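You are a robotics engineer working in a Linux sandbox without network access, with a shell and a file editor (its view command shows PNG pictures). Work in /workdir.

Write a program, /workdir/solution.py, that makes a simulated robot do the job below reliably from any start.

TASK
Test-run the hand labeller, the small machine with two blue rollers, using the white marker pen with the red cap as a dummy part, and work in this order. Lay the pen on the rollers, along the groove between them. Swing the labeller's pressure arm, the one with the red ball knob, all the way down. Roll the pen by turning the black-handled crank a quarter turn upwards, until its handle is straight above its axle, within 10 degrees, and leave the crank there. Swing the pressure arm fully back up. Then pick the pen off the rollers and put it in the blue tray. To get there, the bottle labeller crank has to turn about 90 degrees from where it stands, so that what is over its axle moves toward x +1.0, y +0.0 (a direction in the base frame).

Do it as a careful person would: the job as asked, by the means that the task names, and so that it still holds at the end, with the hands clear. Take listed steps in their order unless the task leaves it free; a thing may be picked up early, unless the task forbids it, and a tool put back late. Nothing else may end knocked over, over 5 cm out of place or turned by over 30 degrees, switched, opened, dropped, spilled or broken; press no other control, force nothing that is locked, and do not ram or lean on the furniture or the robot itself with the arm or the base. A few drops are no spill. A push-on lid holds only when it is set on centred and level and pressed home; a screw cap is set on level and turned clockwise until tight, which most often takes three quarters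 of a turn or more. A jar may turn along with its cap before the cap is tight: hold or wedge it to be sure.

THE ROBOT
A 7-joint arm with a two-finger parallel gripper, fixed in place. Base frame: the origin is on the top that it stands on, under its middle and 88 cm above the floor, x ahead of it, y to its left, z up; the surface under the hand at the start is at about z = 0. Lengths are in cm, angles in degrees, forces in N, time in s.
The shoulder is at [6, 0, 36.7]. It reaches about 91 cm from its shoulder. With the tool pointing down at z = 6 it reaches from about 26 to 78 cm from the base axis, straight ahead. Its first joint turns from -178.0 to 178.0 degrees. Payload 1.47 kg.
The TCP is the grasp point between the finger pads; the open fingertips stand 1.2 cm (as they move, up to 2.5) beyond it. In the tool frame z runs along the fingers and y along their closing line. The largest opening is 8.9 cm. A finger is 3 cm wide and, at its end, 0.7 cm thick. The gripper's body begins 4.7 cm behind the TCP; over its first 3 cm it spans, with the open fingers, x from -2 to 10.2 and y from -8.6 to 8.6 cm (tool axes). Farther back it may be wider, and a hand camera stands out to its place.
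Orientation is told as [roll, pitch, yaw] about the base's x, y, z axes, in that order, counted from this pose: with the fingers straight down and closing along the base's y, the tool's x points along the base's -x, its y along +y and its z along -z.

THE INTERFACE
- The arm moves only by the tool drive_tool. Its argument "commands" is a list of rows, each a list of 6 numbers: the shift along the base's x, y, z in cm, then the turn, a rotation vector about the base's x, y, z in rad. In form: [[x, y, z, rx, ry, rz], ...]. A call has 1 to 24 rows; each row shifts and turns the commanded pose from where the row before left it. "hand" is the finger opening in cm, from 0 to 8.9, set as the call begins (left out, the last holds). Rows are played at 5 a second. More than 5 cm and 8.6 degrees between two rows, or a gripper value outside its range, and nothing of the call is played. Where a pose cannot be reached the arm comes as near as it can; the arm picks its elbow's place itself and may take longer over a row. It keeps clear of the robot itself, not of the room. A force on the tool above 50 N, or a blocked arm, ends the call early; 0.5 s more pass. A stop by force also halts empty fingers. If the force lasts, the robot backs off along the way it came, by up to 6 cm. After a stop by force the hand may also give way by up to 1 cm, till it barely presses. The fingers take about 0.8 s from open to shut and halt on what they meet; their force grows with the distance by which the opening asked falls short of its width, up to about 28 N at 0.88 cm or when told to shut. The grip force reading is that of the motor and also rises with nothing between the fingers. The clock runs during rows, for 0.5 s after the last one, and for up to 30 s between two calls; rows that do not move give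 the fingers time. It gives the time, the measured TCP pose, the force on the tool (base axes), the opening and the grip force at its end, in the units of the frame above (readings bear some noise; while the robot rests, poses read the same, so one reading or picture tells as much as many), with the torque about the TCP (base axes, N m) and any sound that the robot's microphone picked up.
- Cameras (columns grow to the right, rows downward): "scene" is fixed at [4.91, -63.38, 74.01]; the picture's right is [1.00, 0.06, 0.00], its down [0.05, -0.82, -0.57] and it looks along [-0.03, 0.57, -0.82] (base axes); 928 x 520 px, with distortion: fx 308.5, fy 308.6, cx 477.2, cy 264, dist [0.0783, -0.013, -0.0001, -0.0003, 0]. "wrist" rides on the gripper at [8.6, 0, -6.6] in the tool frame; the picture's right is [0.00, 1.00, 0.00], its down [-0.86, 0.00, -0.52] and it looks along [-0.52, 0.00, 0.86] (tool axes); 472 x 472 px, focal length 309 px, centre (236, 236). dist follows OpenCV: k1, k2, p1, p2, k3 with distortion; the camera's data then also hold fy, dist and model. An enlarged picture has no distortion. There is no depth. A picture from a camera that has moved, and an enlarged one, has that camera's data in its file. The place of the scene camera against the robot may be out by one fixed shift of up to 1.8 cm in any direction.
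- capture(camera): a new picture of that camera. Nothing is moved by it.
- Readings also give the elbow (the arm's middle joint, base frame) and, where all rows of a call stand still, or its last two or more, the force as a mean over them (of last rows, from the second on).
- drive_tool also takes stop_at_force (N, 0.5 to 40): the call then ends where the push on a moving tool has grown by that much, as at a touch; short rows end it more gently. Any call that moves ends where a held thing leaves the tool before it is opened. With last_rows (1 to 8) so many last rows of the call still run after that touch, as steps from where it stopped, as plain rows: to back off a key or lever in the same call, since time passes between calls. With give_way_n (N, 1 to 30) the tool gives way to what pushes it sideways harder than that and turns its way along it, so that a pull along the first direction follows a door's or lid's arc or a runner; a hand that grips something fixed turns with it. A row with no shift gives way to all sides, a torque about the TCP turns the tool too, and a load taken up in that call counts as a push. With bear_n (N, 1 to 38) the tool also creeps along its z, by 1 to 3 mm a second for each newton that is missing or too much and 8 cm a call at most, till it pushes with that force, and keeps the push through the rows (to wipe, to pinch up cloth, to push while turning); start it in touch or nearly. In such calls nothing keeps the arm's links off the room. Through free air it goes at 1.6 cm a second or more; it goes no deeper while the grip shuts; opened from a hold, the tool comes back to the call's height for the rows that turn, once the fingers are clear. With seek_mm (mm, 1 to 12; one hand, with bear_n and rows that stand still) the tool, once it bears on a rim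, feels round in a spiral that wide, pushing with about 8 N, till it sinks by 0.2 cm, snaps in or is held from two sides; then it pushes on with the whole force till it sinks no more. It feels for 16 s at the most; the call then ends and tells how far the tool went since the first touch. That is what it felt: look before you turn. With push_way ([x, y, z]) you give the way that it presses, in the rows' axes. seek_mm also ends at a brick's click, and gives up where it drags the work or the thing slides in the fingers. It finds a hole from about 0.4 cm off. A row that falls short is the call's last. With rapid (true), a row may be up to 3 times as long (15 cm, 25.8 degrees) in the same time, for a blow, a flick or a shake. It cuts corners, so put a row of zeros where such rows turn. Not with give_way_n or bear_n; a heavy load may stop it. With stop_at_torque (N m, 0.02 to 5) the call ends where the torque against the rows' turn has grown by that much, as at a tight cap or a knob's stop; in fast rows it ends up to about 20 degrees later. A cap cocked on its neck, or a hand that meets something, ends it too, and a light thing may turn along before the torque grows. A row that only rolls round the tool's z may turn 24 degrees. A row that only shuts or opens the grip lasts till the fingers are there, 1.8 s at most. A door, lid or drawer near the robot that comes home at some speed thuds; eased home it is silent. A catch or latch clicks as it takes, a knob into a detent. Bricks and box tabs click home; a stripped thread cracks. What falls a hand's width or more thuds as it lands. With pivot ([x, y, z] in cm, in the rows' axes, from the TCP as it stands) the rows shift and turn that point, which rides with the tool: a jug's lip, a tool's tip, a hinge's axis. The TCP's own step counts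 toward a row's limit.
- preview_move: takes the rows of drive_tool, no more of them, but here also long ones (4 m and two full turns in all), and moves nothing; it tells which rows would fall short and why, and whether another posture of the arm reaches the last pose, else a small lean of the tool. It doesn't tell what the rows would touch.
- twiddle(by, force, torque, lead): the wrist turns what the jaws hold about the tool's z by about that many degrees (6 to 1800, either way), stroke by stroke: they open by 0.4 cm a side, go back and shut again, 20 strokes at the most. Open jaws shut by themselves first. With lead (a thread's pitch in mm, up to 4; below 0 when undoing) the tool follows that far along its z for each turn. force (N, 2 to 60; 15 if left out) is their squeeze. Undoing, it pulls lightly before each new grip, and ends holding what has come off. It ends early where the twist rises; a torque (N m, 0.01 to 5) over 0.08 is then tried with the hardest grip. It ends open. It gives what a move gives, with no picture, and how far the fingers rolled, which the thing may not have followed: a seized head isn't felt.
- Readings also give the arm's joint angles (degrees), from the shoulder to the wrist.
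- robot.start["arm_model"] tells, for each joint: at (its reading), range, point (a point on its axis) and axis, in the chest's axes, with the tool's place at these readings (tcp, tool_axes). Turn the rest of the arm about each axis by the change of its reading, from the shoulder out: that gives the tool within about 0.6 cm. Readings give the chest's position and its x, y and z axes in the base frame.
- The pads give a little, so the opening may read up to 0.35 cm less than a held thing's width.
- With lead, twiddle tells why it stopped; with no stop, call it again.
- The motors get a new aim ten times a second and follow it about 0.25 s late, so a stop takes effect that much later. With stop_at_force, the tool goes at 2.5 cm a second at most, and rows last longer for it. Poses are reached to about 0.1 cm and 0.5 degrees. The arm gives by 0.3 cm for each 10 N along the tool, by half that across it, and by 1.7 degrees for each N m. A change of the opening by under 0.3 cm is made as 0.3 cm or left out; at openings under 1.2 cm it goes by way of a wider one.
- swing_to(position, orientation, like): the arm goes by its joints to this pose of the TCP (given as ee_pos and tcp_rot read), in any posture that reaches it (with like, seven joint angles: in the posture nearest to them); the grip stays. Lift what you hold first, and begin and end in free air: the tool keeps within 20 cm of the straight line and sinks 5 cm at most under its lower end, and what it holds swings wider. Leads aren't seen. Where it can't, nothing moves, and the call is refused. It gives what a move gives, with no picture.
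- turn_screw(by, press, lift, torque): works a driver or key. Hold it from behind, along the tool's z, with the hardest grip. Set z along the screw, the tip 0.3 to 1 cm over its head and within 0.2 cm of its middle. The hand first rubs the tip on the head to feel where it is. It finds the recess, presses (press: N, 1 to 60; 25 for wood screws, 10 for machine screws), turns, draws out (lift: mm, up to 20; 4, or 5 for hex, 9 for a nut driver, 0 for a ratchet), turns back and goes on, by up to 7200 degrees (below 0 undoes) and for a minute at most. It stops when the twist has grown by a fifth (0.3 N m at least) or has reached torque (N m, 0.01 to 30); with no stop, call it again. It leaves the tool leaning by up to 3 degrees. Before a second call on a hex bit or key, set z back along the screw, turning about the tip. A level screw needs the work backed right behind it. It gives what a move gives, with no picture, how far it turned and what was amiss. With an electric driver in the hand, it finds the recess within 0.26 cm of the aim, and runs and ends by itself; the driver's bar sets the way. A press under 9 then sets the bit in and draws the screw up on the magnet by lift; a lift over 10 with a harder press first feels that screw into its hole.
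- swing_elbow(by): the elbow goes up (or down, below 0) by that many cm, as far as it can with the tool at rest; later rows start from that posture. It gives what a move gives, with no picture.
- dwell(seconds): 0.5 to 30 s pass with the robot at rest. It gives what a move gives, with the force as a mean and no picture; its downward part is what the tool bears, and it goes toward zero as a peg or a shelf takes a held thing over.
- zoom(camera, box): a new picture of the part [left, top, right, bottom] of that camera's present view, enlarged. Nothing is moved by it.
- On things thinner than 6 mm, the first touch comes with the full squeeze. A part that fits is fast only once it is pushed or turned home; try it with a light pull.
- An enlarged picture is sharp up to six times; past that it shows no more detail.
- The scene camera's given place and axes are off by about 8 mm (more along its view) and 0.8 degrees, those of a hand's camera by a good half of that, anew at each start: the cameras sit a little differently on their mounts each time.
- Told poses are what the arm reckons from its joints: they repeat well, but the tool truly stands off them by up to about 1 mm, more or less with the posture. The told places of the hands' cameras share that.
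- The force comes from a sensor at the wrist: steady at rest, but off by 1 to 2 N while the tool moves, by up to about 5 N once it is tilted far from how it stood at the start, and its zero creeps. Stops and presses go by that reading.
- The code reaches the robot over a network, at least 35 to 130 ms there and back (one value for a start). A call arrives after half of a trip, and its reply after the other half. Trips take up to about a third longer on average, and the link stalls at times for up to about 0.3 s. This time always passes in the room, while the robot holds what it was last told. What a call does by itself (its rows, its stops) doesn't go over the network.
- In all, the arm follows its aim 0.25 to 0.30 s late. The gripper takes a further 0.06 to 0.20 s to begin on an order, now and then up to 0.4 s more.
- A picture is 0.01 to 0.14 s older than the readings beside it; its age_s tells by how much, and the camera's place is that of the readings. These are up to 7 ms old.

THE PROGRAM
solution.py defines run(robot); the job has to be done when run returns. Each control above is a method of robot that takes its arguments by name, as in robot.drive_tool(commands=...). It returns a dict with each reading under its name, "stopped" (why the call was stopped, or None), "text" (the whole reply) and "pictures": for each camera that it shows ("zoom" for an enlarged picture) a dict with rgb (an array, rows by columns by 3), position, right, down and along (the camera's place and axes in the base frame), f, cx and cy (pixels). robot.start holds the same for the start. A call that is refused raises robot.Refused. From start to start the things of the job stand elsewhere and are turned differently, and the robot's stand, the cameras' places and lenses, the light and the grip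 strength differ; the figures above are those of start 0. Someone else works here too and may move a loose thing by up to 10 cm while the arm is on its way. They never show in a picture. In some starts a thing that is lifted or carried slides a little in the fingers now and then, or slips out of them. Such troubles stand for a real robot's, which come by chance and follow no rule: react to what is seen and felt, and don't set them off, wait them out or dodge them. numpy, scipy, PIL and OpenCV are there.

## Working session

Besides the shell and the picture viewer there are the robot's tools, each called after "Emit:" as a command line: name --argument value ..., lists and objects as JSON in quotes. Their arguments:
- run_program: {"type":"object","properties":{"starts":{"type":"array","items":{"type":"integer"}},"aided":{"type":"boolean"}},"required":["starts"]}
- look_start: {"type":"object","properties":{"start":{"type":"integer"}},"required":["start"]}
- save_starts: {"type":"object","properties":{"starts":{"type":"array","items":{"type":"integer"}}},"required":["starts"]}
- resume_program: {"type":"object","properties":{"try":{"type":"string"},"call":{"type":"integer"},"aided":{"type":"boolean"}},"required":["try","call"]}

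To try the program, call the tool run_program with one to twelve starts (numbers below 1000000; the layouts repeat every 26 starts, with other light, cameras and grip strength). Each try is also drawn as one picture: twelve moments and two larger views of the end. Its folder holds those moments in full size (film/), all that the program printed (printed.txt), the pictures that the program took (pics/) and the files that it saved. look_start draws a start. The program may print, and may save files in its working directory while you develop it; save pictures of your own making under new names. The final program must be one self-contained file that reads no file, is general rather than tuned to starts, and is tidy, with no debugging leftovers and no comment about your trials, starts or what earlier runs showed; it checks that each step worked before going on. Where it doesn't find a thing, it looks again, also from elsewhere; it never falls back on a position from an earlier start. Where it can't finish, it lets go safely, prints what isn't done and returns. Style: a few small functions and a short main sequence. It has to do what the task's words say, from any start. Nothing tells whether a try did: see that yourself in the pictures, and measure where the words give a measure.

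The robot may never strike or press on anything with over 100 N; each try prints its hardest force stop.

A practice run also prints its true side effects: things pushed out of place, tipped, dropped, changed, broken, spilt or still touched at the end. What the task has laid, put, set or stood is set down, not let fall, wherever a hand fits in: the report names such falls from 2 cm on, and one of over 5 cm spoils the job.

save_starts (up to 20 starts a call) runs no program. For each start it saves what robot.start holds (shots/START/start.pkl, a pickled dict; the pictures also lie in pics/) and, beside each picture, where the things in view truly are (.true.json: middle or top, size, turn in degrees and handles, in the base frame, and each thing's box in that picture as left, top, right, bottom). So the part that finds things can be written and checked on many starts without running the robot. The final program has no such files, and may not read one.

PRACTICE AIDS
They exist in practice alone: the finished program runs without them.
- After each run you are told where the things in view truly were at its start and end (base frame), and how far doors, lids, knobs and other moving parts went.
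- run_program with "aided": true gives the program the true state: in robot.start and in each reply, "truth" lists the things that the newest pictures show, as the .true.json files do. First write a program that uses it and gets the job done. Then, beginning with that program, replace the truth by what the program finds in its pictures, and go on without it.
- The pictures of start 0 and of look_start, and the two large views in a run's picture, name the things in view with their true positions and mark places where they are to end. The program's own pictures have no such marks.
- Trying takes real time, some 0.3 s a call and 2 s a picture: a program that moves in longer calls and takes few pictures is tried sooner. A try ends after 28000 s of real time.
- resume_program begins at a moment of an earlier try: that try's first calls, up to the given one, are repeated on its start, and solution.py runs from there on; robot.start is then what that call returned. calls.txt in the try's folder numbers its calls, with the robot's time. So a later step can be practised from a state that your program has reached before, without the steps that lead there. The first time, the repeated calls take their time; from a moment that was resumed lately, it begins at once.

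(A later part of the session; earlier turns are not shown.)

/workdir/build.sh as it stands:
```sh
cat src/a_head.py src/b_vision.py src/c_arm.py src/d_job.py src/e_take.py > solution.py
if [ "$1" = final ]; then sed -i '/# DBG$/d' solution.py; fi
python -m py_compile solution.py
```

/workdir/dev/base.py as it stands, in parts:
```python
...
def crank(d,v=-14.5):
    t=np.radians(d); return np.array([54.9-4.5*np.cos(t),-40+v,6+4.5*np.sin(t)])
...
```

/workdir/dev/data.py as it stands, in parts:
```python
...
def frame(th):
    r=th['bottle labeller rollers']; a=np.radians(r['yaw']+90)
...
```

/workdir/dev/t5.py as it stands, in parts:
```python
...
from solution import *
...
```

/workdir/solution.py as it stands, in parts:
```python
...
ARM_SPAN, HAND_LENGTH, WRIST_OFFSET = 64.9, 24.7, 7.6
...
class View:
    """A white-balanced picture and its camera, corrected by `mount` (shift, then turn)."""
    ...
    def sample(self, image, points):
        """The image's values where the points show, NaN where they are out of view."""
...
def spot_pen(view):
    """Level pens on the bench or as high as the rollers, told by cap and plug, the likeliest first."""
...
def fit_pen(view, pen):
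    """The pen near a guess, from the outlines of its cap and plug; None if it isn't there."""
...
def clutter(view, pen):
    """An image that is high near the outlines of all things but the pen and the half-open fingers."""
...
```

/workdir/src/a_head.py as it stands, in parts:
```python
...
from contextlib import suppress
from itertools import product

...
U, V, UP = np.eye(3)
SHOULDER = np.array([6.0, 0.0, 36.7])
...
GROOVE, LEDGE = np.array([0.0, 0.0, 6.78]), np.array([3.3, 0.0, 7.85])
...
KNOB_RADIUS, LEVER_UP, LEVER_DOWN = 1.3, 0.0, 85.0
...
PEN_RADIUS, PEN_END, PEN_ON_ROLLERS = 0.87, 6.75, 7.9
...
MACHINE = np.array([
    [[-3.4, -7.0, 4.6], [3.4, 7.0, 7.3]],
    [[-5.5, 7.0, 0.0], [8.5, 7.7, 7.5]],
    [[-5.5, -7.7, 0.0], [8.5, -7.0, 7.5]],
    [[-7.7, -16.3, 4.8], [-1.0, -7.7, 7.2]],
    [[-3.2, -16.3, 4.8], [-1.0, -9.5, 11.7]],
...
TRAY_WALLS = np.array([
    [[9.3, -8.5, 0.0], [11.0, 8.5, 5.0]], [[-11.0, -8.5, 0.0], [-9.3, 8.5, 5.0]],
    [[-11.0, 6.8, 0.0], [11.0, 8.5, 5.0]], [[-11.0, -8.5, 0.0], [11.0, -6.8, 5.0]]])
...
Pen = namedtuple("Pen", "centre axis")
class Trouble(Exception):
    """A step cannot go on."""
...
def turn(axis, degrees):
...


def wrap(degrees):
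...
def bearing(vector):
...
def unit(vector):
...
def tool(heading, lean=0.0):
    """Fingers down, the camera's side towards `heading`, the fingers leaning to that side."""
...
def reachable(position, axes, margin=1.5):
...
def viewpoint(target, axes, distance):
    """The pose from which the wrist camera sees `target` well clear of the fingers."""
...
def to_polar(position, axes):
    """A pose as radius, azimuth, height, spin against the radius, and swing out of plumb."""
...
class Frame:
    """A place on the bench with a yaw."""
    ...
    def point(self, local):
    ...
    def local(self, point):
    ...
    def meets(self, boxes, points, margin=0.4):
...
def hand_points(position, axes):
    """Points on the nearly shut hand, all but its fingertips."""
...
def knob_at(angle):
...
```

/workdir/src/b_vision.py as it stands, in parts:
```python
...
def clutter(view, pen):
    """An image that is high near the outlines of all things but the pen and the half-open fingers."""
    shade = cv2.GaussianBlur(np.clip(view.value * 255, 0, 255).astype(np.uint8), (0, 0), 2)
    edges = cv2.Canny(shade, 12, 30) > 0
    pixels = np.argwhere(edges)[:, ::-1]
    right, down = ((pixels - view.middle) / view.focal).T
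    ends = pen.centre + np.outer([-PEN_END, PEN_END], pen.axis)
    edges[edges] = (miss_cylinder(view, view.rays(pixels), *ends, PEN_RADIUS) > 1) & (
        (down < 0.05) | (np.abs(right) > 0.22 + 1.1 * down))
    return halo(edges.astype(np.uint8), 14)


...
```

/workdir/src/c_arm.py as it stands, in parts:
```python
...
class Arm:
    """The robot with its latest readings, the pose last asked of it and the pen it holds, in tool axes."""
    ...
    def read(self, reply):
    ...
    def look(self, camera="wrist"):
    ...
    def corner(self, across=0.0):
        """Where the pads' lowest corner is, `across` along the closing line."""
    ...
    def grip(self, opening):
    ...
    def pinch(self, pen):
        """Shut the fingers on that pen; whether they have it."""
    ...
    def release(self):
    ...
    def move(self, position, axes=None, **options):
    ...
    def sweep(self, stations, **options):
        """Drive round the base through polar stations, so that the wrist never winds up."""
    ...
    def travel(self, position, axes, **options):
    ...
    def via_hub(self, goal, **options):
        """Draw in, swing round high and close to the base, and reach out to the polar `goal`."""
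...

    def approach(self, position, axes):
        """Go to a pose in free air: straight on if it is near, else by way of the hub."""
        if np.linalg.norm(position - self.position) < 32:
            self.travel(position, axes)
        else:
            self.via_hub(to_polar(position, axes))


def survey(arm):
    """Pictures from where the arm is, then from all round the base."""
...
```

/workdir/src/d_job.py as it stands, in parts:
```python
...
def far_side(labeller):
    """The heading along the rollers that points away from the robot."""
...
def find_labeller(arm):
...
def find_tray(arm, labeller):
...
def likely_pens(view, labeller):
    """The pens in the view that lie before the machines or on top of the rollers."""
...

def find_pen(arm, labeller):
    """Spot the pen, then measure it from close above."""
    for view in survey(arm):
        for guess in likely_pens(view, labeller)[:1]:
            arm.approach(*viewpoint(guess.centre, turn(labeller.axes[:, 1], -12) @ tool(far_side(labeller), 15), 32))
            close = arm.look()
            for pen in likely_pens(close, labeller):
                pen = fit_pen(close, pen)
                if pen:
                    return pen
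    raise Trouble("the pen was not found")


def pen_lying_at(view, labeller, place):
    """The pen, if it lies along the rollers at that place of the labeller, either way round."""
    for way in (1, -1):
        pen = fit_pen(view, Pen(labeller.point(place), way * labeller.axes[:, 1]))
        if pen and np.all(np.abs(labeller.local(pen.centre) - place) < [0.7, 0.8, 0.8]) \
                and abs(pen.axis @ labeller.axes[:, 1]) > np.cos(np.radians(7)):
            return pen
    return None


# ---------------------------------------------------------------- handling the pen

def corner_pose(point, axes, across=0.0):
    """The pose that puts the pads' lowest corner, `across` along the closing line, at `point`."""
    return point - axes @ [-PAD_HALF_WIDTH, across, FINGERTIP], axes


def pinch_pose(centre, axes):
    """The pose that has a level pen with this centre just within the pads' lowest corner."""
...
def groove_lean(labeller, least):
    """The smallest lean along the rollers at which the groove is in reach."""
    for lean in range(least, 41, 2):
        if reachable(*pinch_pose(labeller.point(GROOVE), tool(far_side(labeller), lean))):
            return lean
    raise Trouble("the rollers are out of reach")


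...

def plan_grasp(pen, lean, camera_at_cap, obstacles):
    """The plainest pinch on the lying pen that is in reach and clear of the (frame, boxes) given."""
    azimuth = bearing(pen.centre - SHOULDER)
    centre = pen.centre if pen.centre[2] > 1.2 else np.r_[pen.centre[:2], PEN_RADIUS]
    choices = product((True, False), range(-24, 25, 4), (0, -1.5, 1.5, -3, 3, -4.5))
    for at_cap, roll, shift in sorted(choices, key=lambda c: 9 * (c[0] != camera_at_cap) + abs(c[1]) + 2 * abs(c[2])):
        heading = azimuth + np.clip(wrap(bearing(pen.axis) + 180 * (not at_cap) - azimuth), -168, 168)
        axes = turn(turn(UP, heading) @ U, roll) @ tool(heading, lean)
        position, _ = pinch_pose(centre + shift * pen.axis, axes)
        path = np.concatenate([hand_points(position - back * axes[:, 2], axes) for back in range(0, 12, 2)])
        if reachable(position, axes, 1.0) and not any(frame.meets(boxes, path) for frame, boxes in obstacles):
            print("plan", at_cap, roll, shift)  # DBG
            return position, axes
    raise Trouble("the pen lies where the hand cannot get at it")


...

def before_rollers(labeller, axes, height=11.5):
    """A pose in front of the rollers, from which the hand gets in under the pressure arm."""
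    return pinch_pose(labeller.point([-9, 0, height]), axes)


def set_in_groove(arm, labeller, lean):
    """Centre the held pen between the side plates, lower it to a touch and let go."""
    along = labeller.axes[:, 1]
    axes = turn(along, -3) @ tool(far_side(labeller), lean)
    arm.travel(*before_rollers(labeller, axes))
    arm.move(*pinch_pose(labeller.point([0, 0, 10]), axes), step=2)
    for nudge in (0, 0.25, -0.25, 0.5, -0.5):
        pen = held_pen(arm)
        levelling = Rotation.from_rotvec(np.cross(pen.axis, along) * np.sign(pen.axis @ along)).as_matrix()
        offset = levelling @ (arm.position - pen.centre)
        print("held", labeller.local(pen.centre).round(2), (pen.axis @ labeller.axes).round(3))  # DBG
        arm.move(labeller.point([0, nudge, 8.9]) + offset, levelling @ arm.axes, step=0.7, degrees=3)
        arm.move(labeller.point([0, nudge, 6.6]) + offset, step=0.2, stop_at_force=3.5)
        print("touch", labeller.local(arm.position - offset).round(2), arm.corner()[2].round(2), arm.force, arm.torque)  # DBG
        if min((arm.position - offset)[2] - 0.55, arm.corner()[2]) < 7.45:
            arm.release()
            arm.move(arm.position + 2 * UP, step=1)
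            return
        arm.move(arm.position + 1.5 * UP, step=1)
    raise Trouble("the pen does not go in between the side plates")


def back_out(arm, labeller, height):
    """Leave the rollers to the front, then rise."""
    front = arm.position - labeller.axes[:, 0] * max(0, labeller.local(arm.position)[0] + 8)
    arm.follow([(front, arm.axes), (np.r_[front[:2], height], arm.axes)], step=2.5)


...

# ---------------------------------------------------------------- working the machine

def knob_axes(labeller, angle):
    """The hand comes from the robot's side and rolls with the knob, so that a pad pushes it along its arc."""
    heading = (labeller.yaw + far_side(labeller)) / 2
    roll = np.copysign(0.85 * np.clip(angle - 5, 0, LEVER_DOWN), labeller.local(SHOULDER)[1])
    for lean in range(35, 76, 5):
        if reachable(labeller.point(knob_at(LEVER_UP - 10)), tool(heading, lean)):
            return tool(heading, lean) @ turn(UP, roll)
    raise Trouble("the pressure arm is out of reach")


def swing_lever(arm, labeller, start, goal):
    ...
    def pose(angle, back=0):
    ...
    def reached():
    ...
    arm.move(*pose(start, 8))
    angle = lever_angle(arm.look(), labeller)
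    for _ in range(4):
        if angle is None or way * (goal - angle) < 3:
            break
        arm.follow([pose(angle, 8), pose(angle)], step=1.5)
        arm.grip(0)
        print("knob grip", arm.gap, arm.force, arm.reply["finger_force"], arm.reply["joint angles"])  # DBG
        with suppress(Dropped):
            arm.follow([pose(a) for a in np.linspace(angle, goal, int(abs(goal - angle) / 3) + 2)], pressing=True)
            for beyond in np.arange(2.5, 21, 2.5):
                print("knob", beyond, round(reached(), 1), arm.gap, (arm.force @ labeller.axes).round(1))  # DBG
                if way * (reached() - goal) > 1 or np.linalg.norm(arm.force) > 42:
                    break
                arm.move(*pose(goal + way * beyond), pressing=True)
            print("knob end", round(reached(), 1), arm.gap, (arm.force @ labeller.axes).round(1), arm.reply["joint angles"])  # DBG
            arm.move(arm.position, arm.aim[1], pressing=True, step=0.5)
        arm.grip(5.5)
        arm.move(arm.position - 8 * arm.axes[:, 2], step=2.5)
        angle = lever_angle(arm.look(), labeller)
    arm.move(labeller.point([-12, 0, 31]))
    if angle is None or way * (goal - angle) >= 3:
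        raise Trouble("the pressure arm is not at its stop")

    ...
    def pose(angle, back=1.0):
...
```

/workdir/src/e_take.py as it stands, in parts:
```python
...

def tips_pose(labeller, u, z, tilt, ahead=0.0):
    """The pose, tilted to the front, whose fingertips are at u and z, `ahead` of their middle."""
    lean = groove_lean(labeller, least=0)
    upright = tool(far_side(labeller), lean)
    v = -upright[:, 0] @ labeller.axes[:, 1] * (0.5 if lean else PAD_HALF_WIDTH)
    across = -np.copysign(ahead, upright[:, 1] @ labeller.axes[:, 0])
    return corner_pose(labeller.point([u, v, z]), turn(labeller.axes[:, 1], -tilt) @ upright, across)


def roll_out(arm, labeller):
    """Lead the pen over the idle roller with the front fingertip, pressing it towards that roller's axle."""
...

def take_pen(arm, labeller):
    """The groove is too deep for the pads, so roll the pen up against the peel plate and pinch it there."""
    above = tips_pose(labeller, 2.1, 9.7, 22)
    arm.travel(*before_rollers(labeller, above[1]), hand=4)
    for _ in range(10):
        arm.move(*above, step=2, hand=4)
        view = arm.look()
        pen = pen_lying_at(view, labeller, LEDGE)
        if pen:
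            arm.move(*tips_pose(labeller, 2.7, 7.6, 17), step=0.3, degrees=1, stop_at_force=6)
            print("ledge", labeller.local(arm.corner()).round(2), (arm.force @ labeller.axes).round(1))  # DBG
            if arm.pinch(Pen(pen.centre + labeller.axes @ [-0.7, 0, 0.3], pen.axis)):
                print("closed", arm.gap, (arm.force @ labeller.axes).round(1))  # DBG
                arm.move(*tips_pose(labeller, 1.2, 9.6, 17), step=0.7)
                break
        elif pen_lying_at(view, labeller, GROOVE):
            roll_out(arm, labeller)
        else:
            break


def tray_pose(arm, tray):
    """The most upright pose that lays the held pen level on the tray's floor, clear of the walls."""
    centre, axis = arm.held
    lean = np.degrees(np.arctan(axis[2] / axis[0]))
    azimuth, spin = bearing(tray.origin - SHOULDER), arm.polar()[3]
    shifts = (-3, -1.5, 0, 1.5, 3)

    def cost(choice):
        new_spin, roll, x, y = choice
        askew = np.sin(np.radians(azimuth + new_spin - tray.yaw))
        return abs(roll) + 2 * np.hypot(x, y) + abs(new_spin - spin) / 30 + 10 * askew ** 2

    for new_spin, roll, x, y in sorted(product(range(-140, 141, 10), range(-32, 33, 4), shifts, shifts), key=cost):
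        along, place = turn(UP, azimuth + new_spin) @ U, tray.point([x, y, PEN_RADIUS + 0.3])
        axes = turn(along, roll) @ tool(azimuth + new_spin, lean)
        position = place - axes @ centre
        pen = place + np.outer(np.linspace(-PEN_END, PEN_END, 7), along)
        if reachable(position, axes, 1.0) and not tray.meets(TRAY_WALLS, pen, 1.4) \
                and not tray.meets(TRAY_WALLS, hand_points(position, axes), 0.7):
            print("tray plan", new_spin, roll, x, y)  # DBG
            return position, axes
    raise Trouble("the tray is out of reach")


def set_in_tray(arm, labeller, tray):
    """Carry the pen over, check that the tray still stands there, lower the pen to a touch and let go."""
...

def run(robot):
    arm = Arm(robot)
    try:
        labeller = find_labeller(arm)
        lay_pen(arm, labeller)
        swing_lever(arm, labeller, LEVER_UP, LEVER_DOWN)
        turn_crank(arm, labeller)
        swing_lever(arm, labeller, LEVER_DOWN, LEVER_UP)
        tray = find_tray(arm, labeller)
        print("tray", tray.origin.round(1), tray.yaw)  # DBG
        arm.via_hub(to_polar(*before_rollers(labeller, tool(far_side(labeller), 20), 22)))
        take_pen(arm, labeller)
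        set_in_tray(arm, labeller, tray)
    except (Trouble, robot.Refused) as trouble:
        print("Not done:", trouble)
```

View /workdir/pics/m0.png

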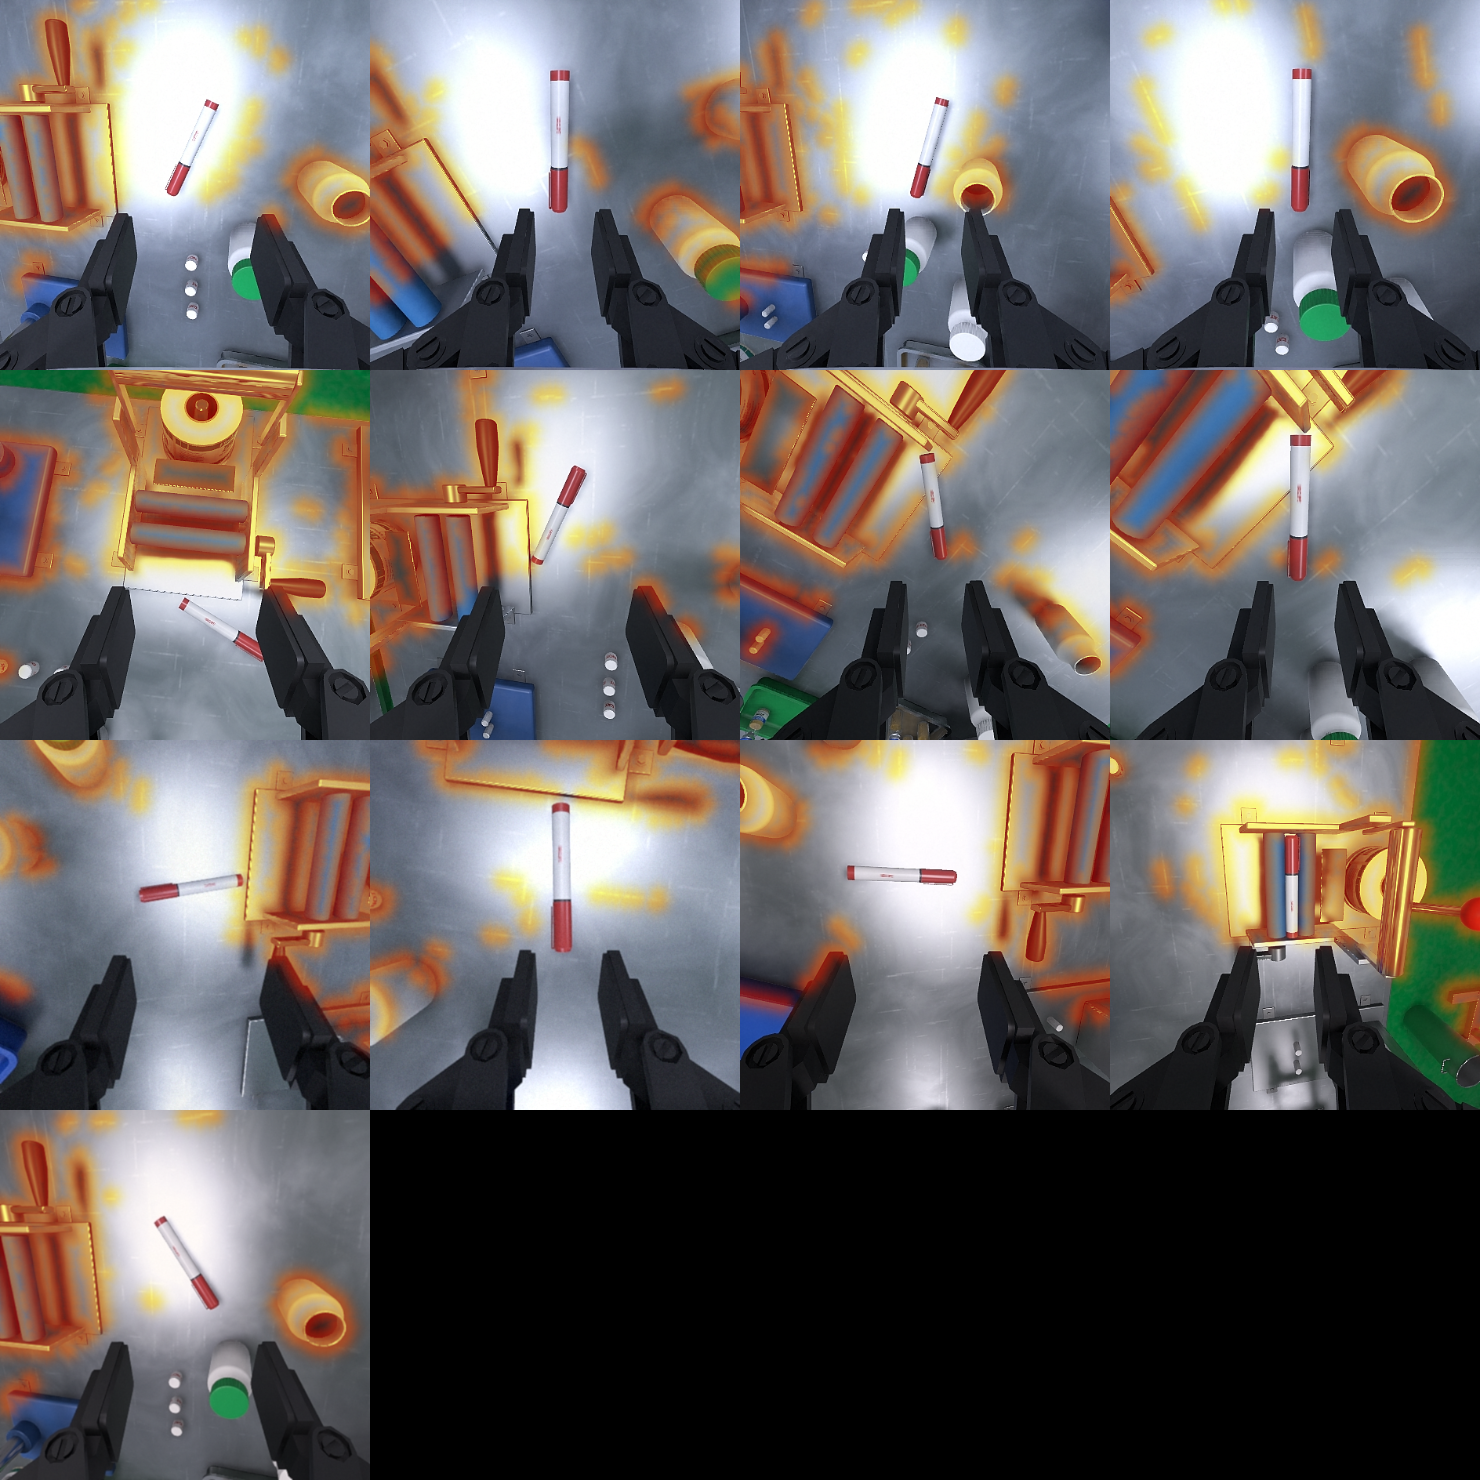

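```bash
cd /workdir && sed -i 's/astype(np.uint8), (0, 0), 2)/astype(np.uint8), (0, 0), 1.5)/; s/cv2.Canny(shade, 12, 30)/cv2.Canny(shade, 28, 70)/' src/b_vision.py && sh build.sh && python dev/t5.py runs/041_start19/pics/{013,015,022,025}_wrist.png runs/041_start2/pics/{016,032}_wrist.png runs/041_start24/pics/{014,016}_wrist.png | grep -v "pen"
```

```text
(no output)
```

View /workdir/pics/m0.png

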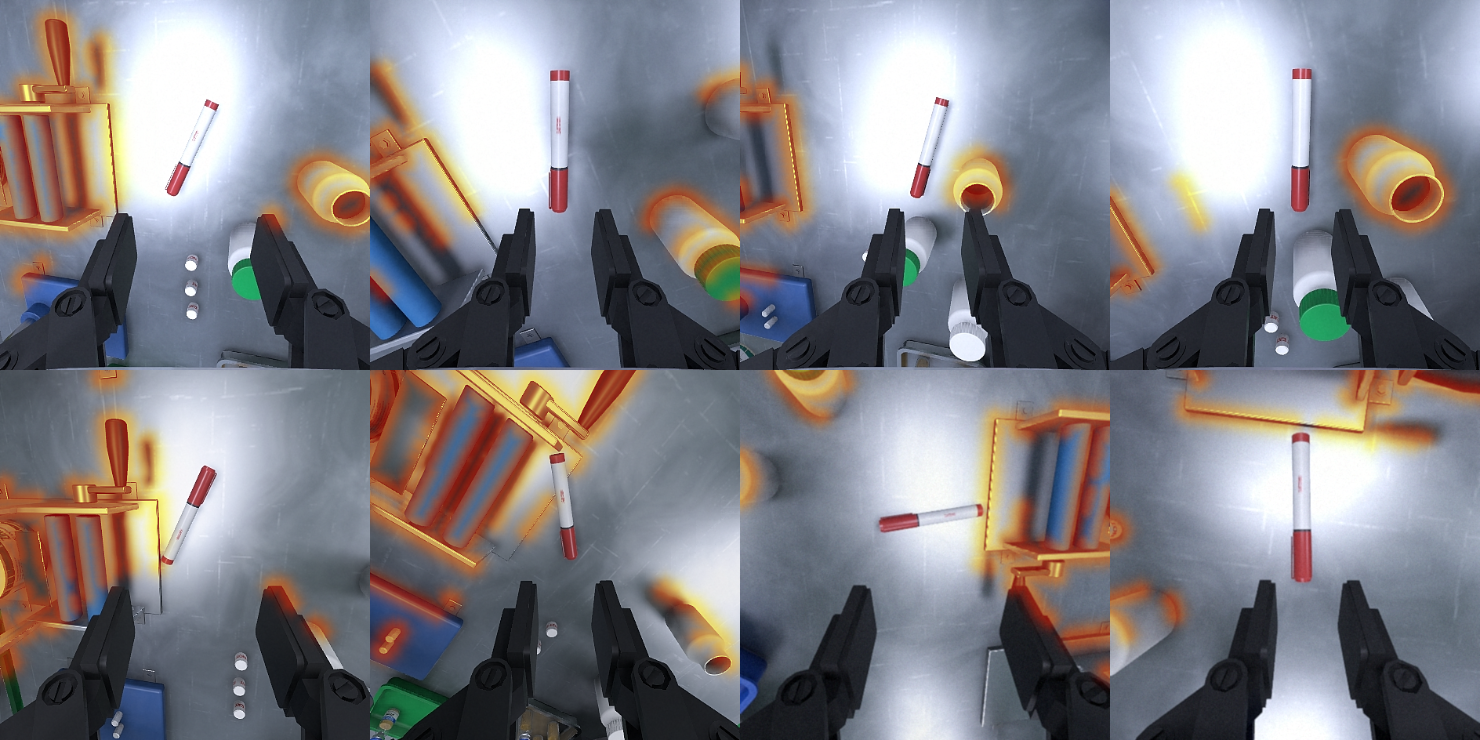

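```bash
cd /workdir && python - <<'E'
s=open('src/d_job.py').read()

# --- finding
a=s.index('def find_pen'); b=s.index('# ---------------------------------------------------------------- handling the pen')
s=s[:a]+'''def find_pen(arm, labeller):
    """Spot the pen, then measure it from close above; the pen and that view."""
    axes = turn(labeller.axes[:, 1], -12) @ tool(far_side(labeller), 15)
    for view in survey(arm):
        for guess in likely_pens(view, labeller)[:1]:
            arm.approach(*viewpoint(guess.centre, axes, 32), hand=3)
            close = arm.look()
            for pen in likely_pens(close, labeller):
                pen = fit_pen(close, pen)
                if pen:
                    return pen, close
    raise Trouble("the pen was not found")


def lies_at(pen, labeller, place):
    near = np.all(np.abs(labeller.local(pen.centre) - place) < [0.7, 0.8, 0.8])
    return near and abs(pen.axis @ labeller.axes[:, 1]) > np.cos(np.radians(7))


def pen_lying_at(view, labeller, place):
    """The pen, if it lies along the rollers at that place of the labeller, either way round."""
    for way in (1, -1):
        pen = fit_pen(view, Pen(labeller.point(place), way * labeller.axes[:, 1]))
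        if pen and lies_at(pen, labeller, place):
            return pen
    return None


'''+s[b:]

# --- split: picking up / laying / machine
a=s.index('def plan_grasp'); b=s.index('def before_rollers')
s=s[:a]+'''def grasp_pose(pen, lean, camera_at_cap, roll, shift):
    """A pinch on the lying pen, rolled about it and shifted along it."""
    azimuth = bearing(pen.centre - SHOULDER)
    centre = pen.centre if pen.centre[2] > 1.2 else np.r_[pen.centre[:2], PEN_RADIUS]
    heading = azimuth + np.clip(wrap(bearing(pen.axis) + 180 * (not camera_at_cap) - azimuth), -168, 168)
    return pinch_pose(centre + shift * pen.axis, turn(turn(UP, heading) @ U, roll) @ tool(heading, lean))


def plan_grasp(pen, view, labeller, solids, failed):
    """The plainest grasp in reach that keeps off the solids (frame, boxes) and whatever else the view shows.

    If it can, it holds the pen so that the cap will point away from the crank.
    """
    lean, crowding = groove_lean(labeller, least=10), clutter(view, pen)
    costs = {}
    for at_cap, roll, shift in product((True, False), range(-24, 25, 4), (0, -1.5, 1.5, -3, 3, -4.5)):
        position, axes = grasp_pose(pen, lean, at_cap, roll, shift)
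        hand = hand_points(position, axes)
        path = np.concatenate([hand - back * axes[:, 2] for back in range(0, 12, 2)])
        if reachable(position, axes, 1.0) and not any(frame.meets(boxes, path) for frame, boxes in solids):
            costs[lean, at_cap, roll, shift] = (
                abs(roll) + 2 * abs(shift) + 9 * (at_cap != (far_side(labeller) > labeller.yaw))
                + 4 * np.nansum(view.sample(crowding, hand[hand[:, 2] < 10.5]))
                + 30 * sum(np.linalg.norm(position - 7 * axes[:, 2] - place) < 2 for place in failed))
    if not costs:
        raise Trouble("the pen lies where the hand cannot get at it")
    print("plan", [(k[1:], round(costs[k])) for k in sorted(costs, key=costs.get)[:2]])  # DBG
    return min(costs, key=costs.get)


def pick_up(arm, pen, grasp):
    """Come down on the pen, looking again on the way; pinch and lift it unless it has gone or the hand touches."""
    position, axes = grasp_pose(pen, *grasp)
    above = position - 13 * axes[:, 2]
    arm.sweep([to_polar(above + 3 * UP, axes), to_polar(above, axes)], hand=3)
    for back in (3, 0):
        seen = fit_pen(arm.look(), pen)
        if seen is None or np.linalg.norm(seen.centre - pen.centre) > 2 or seen.axis @ pen.axis < 0.95:
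            break
        position, axes = grasp_pose(seen, *grasp)
        if not arm.move(position - back * axes[:, 2], axes, step=0.5, stop_at_force=5):
            break
    else:
        if arm.pinch(seen):
            print("grasp", (arm.position - position).round(2), arm.gap, arm.force)  # DBG
            arm.move(arm.position + max(3, 11.5 - pen.centre[2]) * unit(UP - axes[:, 2]), step=2)
            return
        arm.grip(3)
    arm.move(above)


'''+s[b:]

t=open('src/e_take.py').read()
take=t[t.index('def tips_pose'):t.index('def take_pen')]+'''def take_off_rollers(arm, labeller):
    """The groove is too deep for the pads, so roll the pen up against the peel plate and pinch it there."""
    above = tips_pose(labeller, 2.1, 9.7, 22)
    arm.travel(*before_rollers(labeller, above[1]), hand=4)
    for _ in range(10):
        arm.move(*above, step=2, hand=4)
        view = arm.look()
        pen = pen_lying_at(view, labeller, LEDGE)
        if pen:
            arm.move(*tips_pose(labeller, 2.55, 7.7, 17), step=0.3, degrees=1, stop_at_force=6)
            print("ledge", labeller.local(arm.corner()).round(2), (arm.force @ labeller.axes).round(1))  # DBG
            if arm.pinch(Pen(pen.centre + labeller.axes @ [-0.8, 0, 0.3], pen.axis)):
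                print("closed", arm.gap, (arm.force @ labeller.axes).round(1))  # DBG
                arm.move(*tips_pose(labeller, 1.2, 9.6, 17), step=0.7)
                break
        elif pen_lying_at(view, labeller, GROOVE):
            roll_out(arm, labeller)
            print("stroke")  # DBG
        else:
            break
    back_out(arm, labeller, 17)


def fetch_pen(arm, labeller, solids):
    """Find the pen wherever it lies and lift it."""
    failed = []
    for _ in range(6):
        pen, view = find_pen(arm, labeller)
        if lies_at(pen, labeller, GROOVE) or lies_at(pen, labeller, LEDGE):
            take_off_rollers(arm, labeller)
        else:
            grasp = plan_grasp(pen, view, labeller, solids, failed)
            position, axes = grasp_pose(pen, *grasp)
            failed.append(position - 7 * axes[:, 2])
            pick_up(arm, pen, grasp)
        if arm.held:
            return
    raise Trouble("the pen could not be picked up")


'''
def cut(s,name):
    a=s.index('def '+name+'('); b=s.index('\n\n\n',a)+3
    return s[:a]+s[b:], s[a:b]
s,before=cut(s,'before_rollers'); s,back=cut(s,'back_out'); s,groove=cut(s,'set_in_groove'); s,lay=cut(s,'lay_pen')
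s=s.replace('def grasp_pose(',before+back+'def grasp_pose(',1).replace('handling the pen','taking the pen')
tray=t[t.index('def tray_pose'):t.index('def run(')]
groove=groove.replace('def set_in_groove(arm, labeller, lean)','def set_in_groove(arm, labeller)').replace('tool(far_side(labeller), lean)','tool(far_side(labeller), groove_lean(labeller, least=10))')
a=s.index('# ---------------------------------------------------------------- working the machine')
machine=s[a:].replace('with suppress(Dropped):','with suppress(Trouble):')
machine=machine.replace('knob_at(LEVER_UP - 10)), tool','knob_at(LEVER_UP - 18)), tool')
machine=machine.replace('''                if way * (reached() - goal) > 1 or np.linalg.norm(arm.force) > 42:
                    break
                arm.move(*pose(goal + way * beyond), pressing=True)
''','''                before = reached()
                arm.move(*pose(goal + way * beyond), pressing=True)
                if way * (reached() - before) < 1.5 or np.linalg.norm(arm.force) > 40:
                    break
''')
open('src/d_job.py','w').write(s[:a]+take+'# ---------------------------------------------------------------- setting the pen down\n\n'+groove+tray)
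open('src/e_take.py','w').write(machine.rstrip()+'''


# ---------------------------------------------------------------- the job

def lay_pen(arm, labeller):
    for _ in range(5):
        try:
            fetch_pen(arm, labeller, [(labeller, MACHINE)])
            set_in_groove(arm, labeller)
        except Dropped:
            arm.release()
        laid = pen_lying_at(arm.look(), labeller, GROOVE)
        back_out(arm, labeller, 24)
        if laid:
            return
    raise Trouble("the pen does not lie in the groove")


def stow_pen(arm, labeller):
    tray = find_tray(arm, labeller)
    print("tray", tray.origin.round(1), tray.yaw)  # DBG
    arm.via_hub(to_polar(*before_rollers(labeller, tool(far_side(labeller), 20), 22)))
    for attempt in range(5):
        try:
            if attempt == 0:
                take_off_rollers(arm, labeller)
            if not arm.held:
                fetch_pen(arm, labeller, [(labeller, MACHINE), (tray, TRAY_WALLS)])
            tray = set_in_tray(arm, labeller, tray)
        except Dropped:
            arm.release()
            back_out(arm, labeller, 24)
            continue
        if any(np.all(np.abs(tray.local(pen.centre)) < [9, 7, 2]) for pen in spot_pen(arm.look())):
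            return
    raise Trouble("the pen does not lie in the tray")


def let_go(arm, labeller):
    """Set a held pen down before the machine, open the fingers and draw the hand back."""
    if arm.held:
        with suppress(Dropped):
            back_out(arm, labeller, 20)
            axes = tool(far_side(labeller), groove_lean(labeller, least=10))
            arm.approach(*pinch_pose(labeller.point([-17, 0, 12]), axes))
            arm.move(*pinch_pose(labeller.point([-17, 0, 0]), axes), step=0.5, stop_at_force=3.5)
    arm.grip(min(arm.gap + 1.5, 8.9))
    arm.move(arm.position - 8 * arm.axes[:, 2], step=1, stop_at_force=8)


def run(robot):
    arm, labeller = Arm(robot), None
    steps = [("lay the pen on the rollers", lay_pen),
             ("swing the pressure arm down", partial(swing_lever, start=LEVER_UP, goal=LEVER_DOWN)),
             ("turn the crank", turn_crank),
             ("swing the pressure arm up", partial(swing_lever, start=LEVER_DOWN, goal=LEVER_UP)),
             ("put the pen in the tray", stow_pen)]
    try:
        labeller = find_labeller(arm)
        while steps:
            steps[0][1](arm, labeller)
            print("Done:", steps.pop(0)[0])
    except (Trouble, robot.Refused) as trouble:
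        print(f"Stopped, as {trouble}. Not done:", "; ".join(name for name, _ in steps))
        with suppress(Trouble, robot.Refused):
            let_go(arm, labeller)
''')
s=open('src/c_arm.py').read()
s=s.replace('''def approach(self, position, axes):''','def approach(self, position, axes, **options):').replace('''            self.travel(position, axes)
        else:
            self.via_hub(to_polar(position, axes))''','''            self.travel(position, axes, **options)
        else:
            self.via_hub(to_polar(position, axes), **options)''')
open('src/c_arm.py','w').write(s)
s=open('src/a_head.py').read()
s=s.replace('from itertools','from functools import partial\nfrom itertools')
open('src/a_head.py','w').write(s)
E
sh build.sh; python - <<'E'
import sys,json,time; sys.path.insert(0,'/workdir')
from solution import *
from PIL import Image
def load(f):
    d=json.load(open(f.replace('.png','.json'))); d['rgb']=np.array(Image.open(f).convert('RGB')); return d
import solution
for f,L in [('041_start19/pics/013',(68.56,12.11,44.85)),('041_start19/pics/022',(68.56,12.11,44.85)),('041_start2/pics/016',(40.1,57.07,89.82)),('041_start2/pics/032',(40.1,57.07,89.82)),('041_start24/pics/014',(57,59.86,.48)),('040_start1/pics/012',(57,-40,0))]:
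    v=View(load('runs/'+f+'_wrist.png')); L=Frame(*L); p=fit_pen(v,likely_pens(v,L)[0]); t=time.time()
    plan_grasp(p,v,L,[(L,MACHINE)],[]); print(f,round(time.time()-t,2))
for L in (Frame(57,-40,0),Frame(57,60,0),Frame(82.7,2.1,-45)):
    print(np.degrees(np.arccos(-knob_axes(L,0)[2,2])))
E
```

```text
pen scores [(1.5, 0.87)]
fit pen [55.4  -4.69  0.38] [-0.355  0.935  0.001] 0.99
plan [((False, 0, -4.5), 11), ((False, 0, -3), 11)]
041_start19/pics/013 0.1
pen scores [(1.5, 0.87)]
fit pen [ 48.56 -11.49   0.49] [-0.496  0.868  0.006] 1.0
plan [((False, -20, 0), 21), ((False, -16, 1.5), 22)]
041_start19/pics/022 0.1
pen scores [(1.5, 0.8700000000000002)]
fit pen [46.63 43.46  1.39] [ 0.899 -0.437  0.028] 0.96
plan [((False, -24, 3), 40), ((False, -20, 3), 45)]
041_start2/pics/016 0.08
pen scores [(1.5, 0.87)]
fit pen [42.58 45.72  1.27] [-0.708 -0.706 -0.017] 0.95
plan [((False, 0, 3), 8), ((False, 4, 3), 12)]
041_start2/pics/032 0.1
pen scores [(1.49, 0.87)]
fit pen [40.82 56.81  1.51] [-0.992 -0.124  0.01 ] 0.91
plan [((False, 0, 0), 9), ((False, 0, 1.5), 12)]
041_start24/pics/014 0.08
pen scores [(1.5, 0.87)]
fit pen [ 33.9  -42.5    0.65] [-0.543  0.84   0.008] 0.89
plan [((False, 0, 0), 1), ((False, 0, 1.5), 3)]
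040_start1/pics/012 0.1
34.999999999999986Traceback (most recent call last):
  File "<stdin>", line 11, in <module>
  File "/workdir/solution.py", line 841, in knob_axes
    raise Trouble("the pressure arm is out of reach")
solution.Trouble: the pressure arm is out of reach
```

```bash
cd /workdir && python - <<'E'
import sys; sys.path.insert(0,'/workdir')
from solution import *
def slack(position, axes):
    wrist = position - HAND_LENGTH * axes[:, 2] - SHOULDER
    across = np.linalg.norm(np.cross(wrist, axes[:, 2])) - WRIST_OFFSET
    return ARM_SPAN-np.hypot(wrist @ axes[:, 2], across)
for L in (Frame(57,60,0),Frame(82.7,2.1,-45),Frame(57,-40,0)):
  for h in (40,45,50):
    for a in (0,-10,-18):
        print(h,a,[round(slack(L.point(knob_at(a))-.4*tool(L.yaw+h*(1 if far_side(L)>L.yaw else -1),l)[:,2],tool(L.yaw+h*(1 if far_side(L)>L.yaw else -1),l)),1) for l in range(35,81,5)])
E
```

```text
40 0 [np.float64(-0.8), np.float64(0.6), np.float64(1.8), np.float64(2.7), np.float64(3.4), np.float64(3.9), np.float64(4.0), np.float64(3.9), np.float64(3.6), np.float64(3.2)]
40 -10 [np.float64(-2.1), np.float64(-0.7), np.float64(0.4), np.float64(1.4), np.float64(2.1), np.float64(2.5), np.float64(2.6), np.float64(2.5), np.float64(2.1), np.float64(1.6)]
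40 -18 [np.float64(-3.1), np.float64(-1.7), np.float64(-0.6), np.float64(0.3), np.float64(1.0), np.float64(1.4), np.float64(1.5), np.float64(1.3), np.float64(0.9), np.float64(0.4)]
45 0 [np.float64(-0.8), np.float64(0.6), np.float64(1.8), np.float64(2.8), np.float64(3.5), np.float64(3.9), np.float64(4.0), np.float64(3.9), np.float64(3.5), np.float64(2.8)]
45 -10 [np.float64(-2.1), np.float64(-0.7), np.float64(0.5), np.float64(1.4), np.float64(2.1), np.float64(2.5), np.float64(2.6), np.float64(2.4), np.float64(2.0), np.float64(1.4)]
45 -18 [np.float64(-3.1), np.float64(-1.7), np.float64(-0.6), np.float64(0.4), np.float64(1.0), np.float64(1.4), np.float64(1.5), np.float64(1.3), np.float64(0.9), np.float64(0.3)]
50 0 [np.float64(-0.9), np.float64(0.5), np.float64(1.7), np.float64(2.7), np.float64(3.4), np.float64(3.9), np.float64(4.0), np.float64(4.0), np.float64(3.7), np.float64(3.4)]
50 -10 [np.float64(-2.2), np.float64(-0.8), np.float64(0.4), np.float64(1.3), np.float64(2.0), np.float64(2.4), np.float64(2.6), np.float64(2.5), np.float64(2.3), np.float64(2.0)]
50 -18 [np.float64(-3.2), np.float64(-1.8), np.float64(-0.7), np.float64(0.3), np.float64(0.9), np.float64(1.3), np.float64(1.5), np.float64(1.4), np.float64(1.2), np.float64(1.0)]
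40 0 [np.float64(0.8), np.float64(2.2), np.float64(3.4), np.float64(4.4), np.float64(5.1), np.float64(5.5), np.float64(5.6), np.float64(5.5), np.float64(5.1), np.float64(4.4)]
40 -10 [np.float64(-0.5), np.float64(0.8), np.float64(2.0), np.float64(3.0), np.float64(3.6), np.float64(4.0), np.float64(4.1), np.float64(4.0), np.float64(3.5), np.float64(2.8)]
40 -18 [np.float64(-1.6), np.float64(-0.2), np.float64(1.0), np.float64(1.9), np.float64(2.5), np.float64(2.9), np.float64(3.0), np.float64(2.8), np.float64(2.3), np.float64(1.5)]
45 0 [np.float64(0.8), np.float64(2.2), np.float64(3.4), np.float64(4.4), np.float64(5.1), np.float64(5.5), np.float64(5.6), np.float64(5.5), np.float64(5.2), np.float64(4.7)]
45 -10 [np.float64(-0.6), np.float64(0.8), np.float64(2.0), np.float64(2.9), np.float64(3.6), np.float64(4.0), np.float64(4.1), np.float64(4.0), np.float64(3.7), np.float64(3.3)]
45 -18 [np.float64(-1.6), np.float64(-0.2), np.float64(0.9), np.float64(1.8), np.float64(2.5), np.float64(2.8), np.float64(3.0), np.float64(2.8), np.float64(2.5), np.float64(2.2)]
50 0 [np.float64(0.6), np.float64(2.1), np.float64(3.3), np.float64(4.2), np.float64(4.9), np.float64(5.4), np.float64(5.6), np.float64(5.6), np.float64(5.4), np.float64(5.3)]
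50 -10 [np.float64(-0.7), np.float64(0.6), np.float64(1.8), np.float64(2.8), np.float64(3.5), np.float64(3.9), np.float64(4.1), np.float64(4.1), np.float64(4.0), np.float64(3.8)]
50 -18 [np.float64(-1.8), np.float64(-0.4), np.float64(0.7), np.float64(1.7), np.float64(2.3), np.float64(2.8), np.float64(3.0), np.float64(2.9), np.float64(2.8), np.float64(2.7)]
40 0 [np.float64(11.6), np.float64(13.0), np.float64(14.2), np.float64(15.2), np.float64(15.9), np.float64(16.3), np.float64(16.4), np.float64(16.3), np.float64(16.0), np.float64(15.8)]
40 -10 [np.float64(10.0), np.float64(11.4), np.float64(12.6), np.float64(13.5), np.float64(14.2), np.float64(14.6), np.float64(14.7), np.float64(14.6), np.float64(14.4), np.float64(14.2)]
40 -18 [np.float64(8.9), np.float64(10.3), np.float64(11.4), np.float64(12.3), np.float64(13.0), np.float64(13.3), np.float64(13.4), np.float64(13.3), np.float64(13.1), np.float64(13.0)]
45 0 [np.float64(11.4), np.float64(12.8), np.float64(14.0), np.float64(15.0), np.float64(15.7), np.float64(16.1), np.float64(16.4), np.float64(16.4), np.float64(16.3), np.float64(16.3)]
45 -10 [np.float64(9.8), np.float64(11.2), np.float64(12.4), np.float64(13.3), np.float64(14.0), np.float64(14.5), np.float64(14.7), np.float64(14.7), np.float64(14.7), np.float64(14.6)]
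45 -18 [np.float64(8.7), np.float64(10.0), np.float64(11.2), np.float64(12.1), np.float64(12.8), np.float64(13.2), np.float64(13.4), np.float64(13.4), np.float64(13.4), np.float64(13.4)]
50 0 [np.float64(11.1), np.float64(12.4), np.float64(13.6), np.float64(14.6), np.float64(15.4), np.float64(15.9), np.float64(16.2), np.float64(16.4), np.float64(16.4), np.float64(16.4)]
50 -10 [np.float64(9.5), np.float64(10.9), np.float64(12.0), np.float64(13.0), np.float64(13.7), np.float64(14.2), np.float64(14.5), np.float64(14.7), np.float64(14.7), np.float64(14.7)]
50 -18 [np.float64(8.3), np.float64(9.7), np.float64(10.8), np.float64(11.7), np.float64(12.4), np.float64(12.9), np.float64(13.2), np.float64(13.4), np.float64(13.4), np.float64(13.4)]
```

```bash
cd /workdir && python - <<'E'
s=open('src/e_take.py').read()
s=s.replace('knob_at(LEVER_UP - 18)), tool(heading, lean)):','knob_at(LEVER_UP - 10)), tool(heading, lean), 1.3):')
open('src/e_take.py','w').write(s)
s=open('src/d_job.py').read()
s=s.replace('''        if reachable(position, axes, 1.0) and not any(frame.meets(boxes, path) for frame, boxes in solids):
            costs''','''        low = hand[(hand[:, 2] < 10.5) & (labeller.local(hand)[:, 0] < -21)]
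        if reachable(position, axes, 1.0) and not any(frame.meets(boxes, path) for frame, boxes in solids):
            costs''').replace('hand[hand[:, 2] < 10.5]','low')
open('src/d_job.py','w').write(s)
E
sh build.sh
```

```text
(no output)
```

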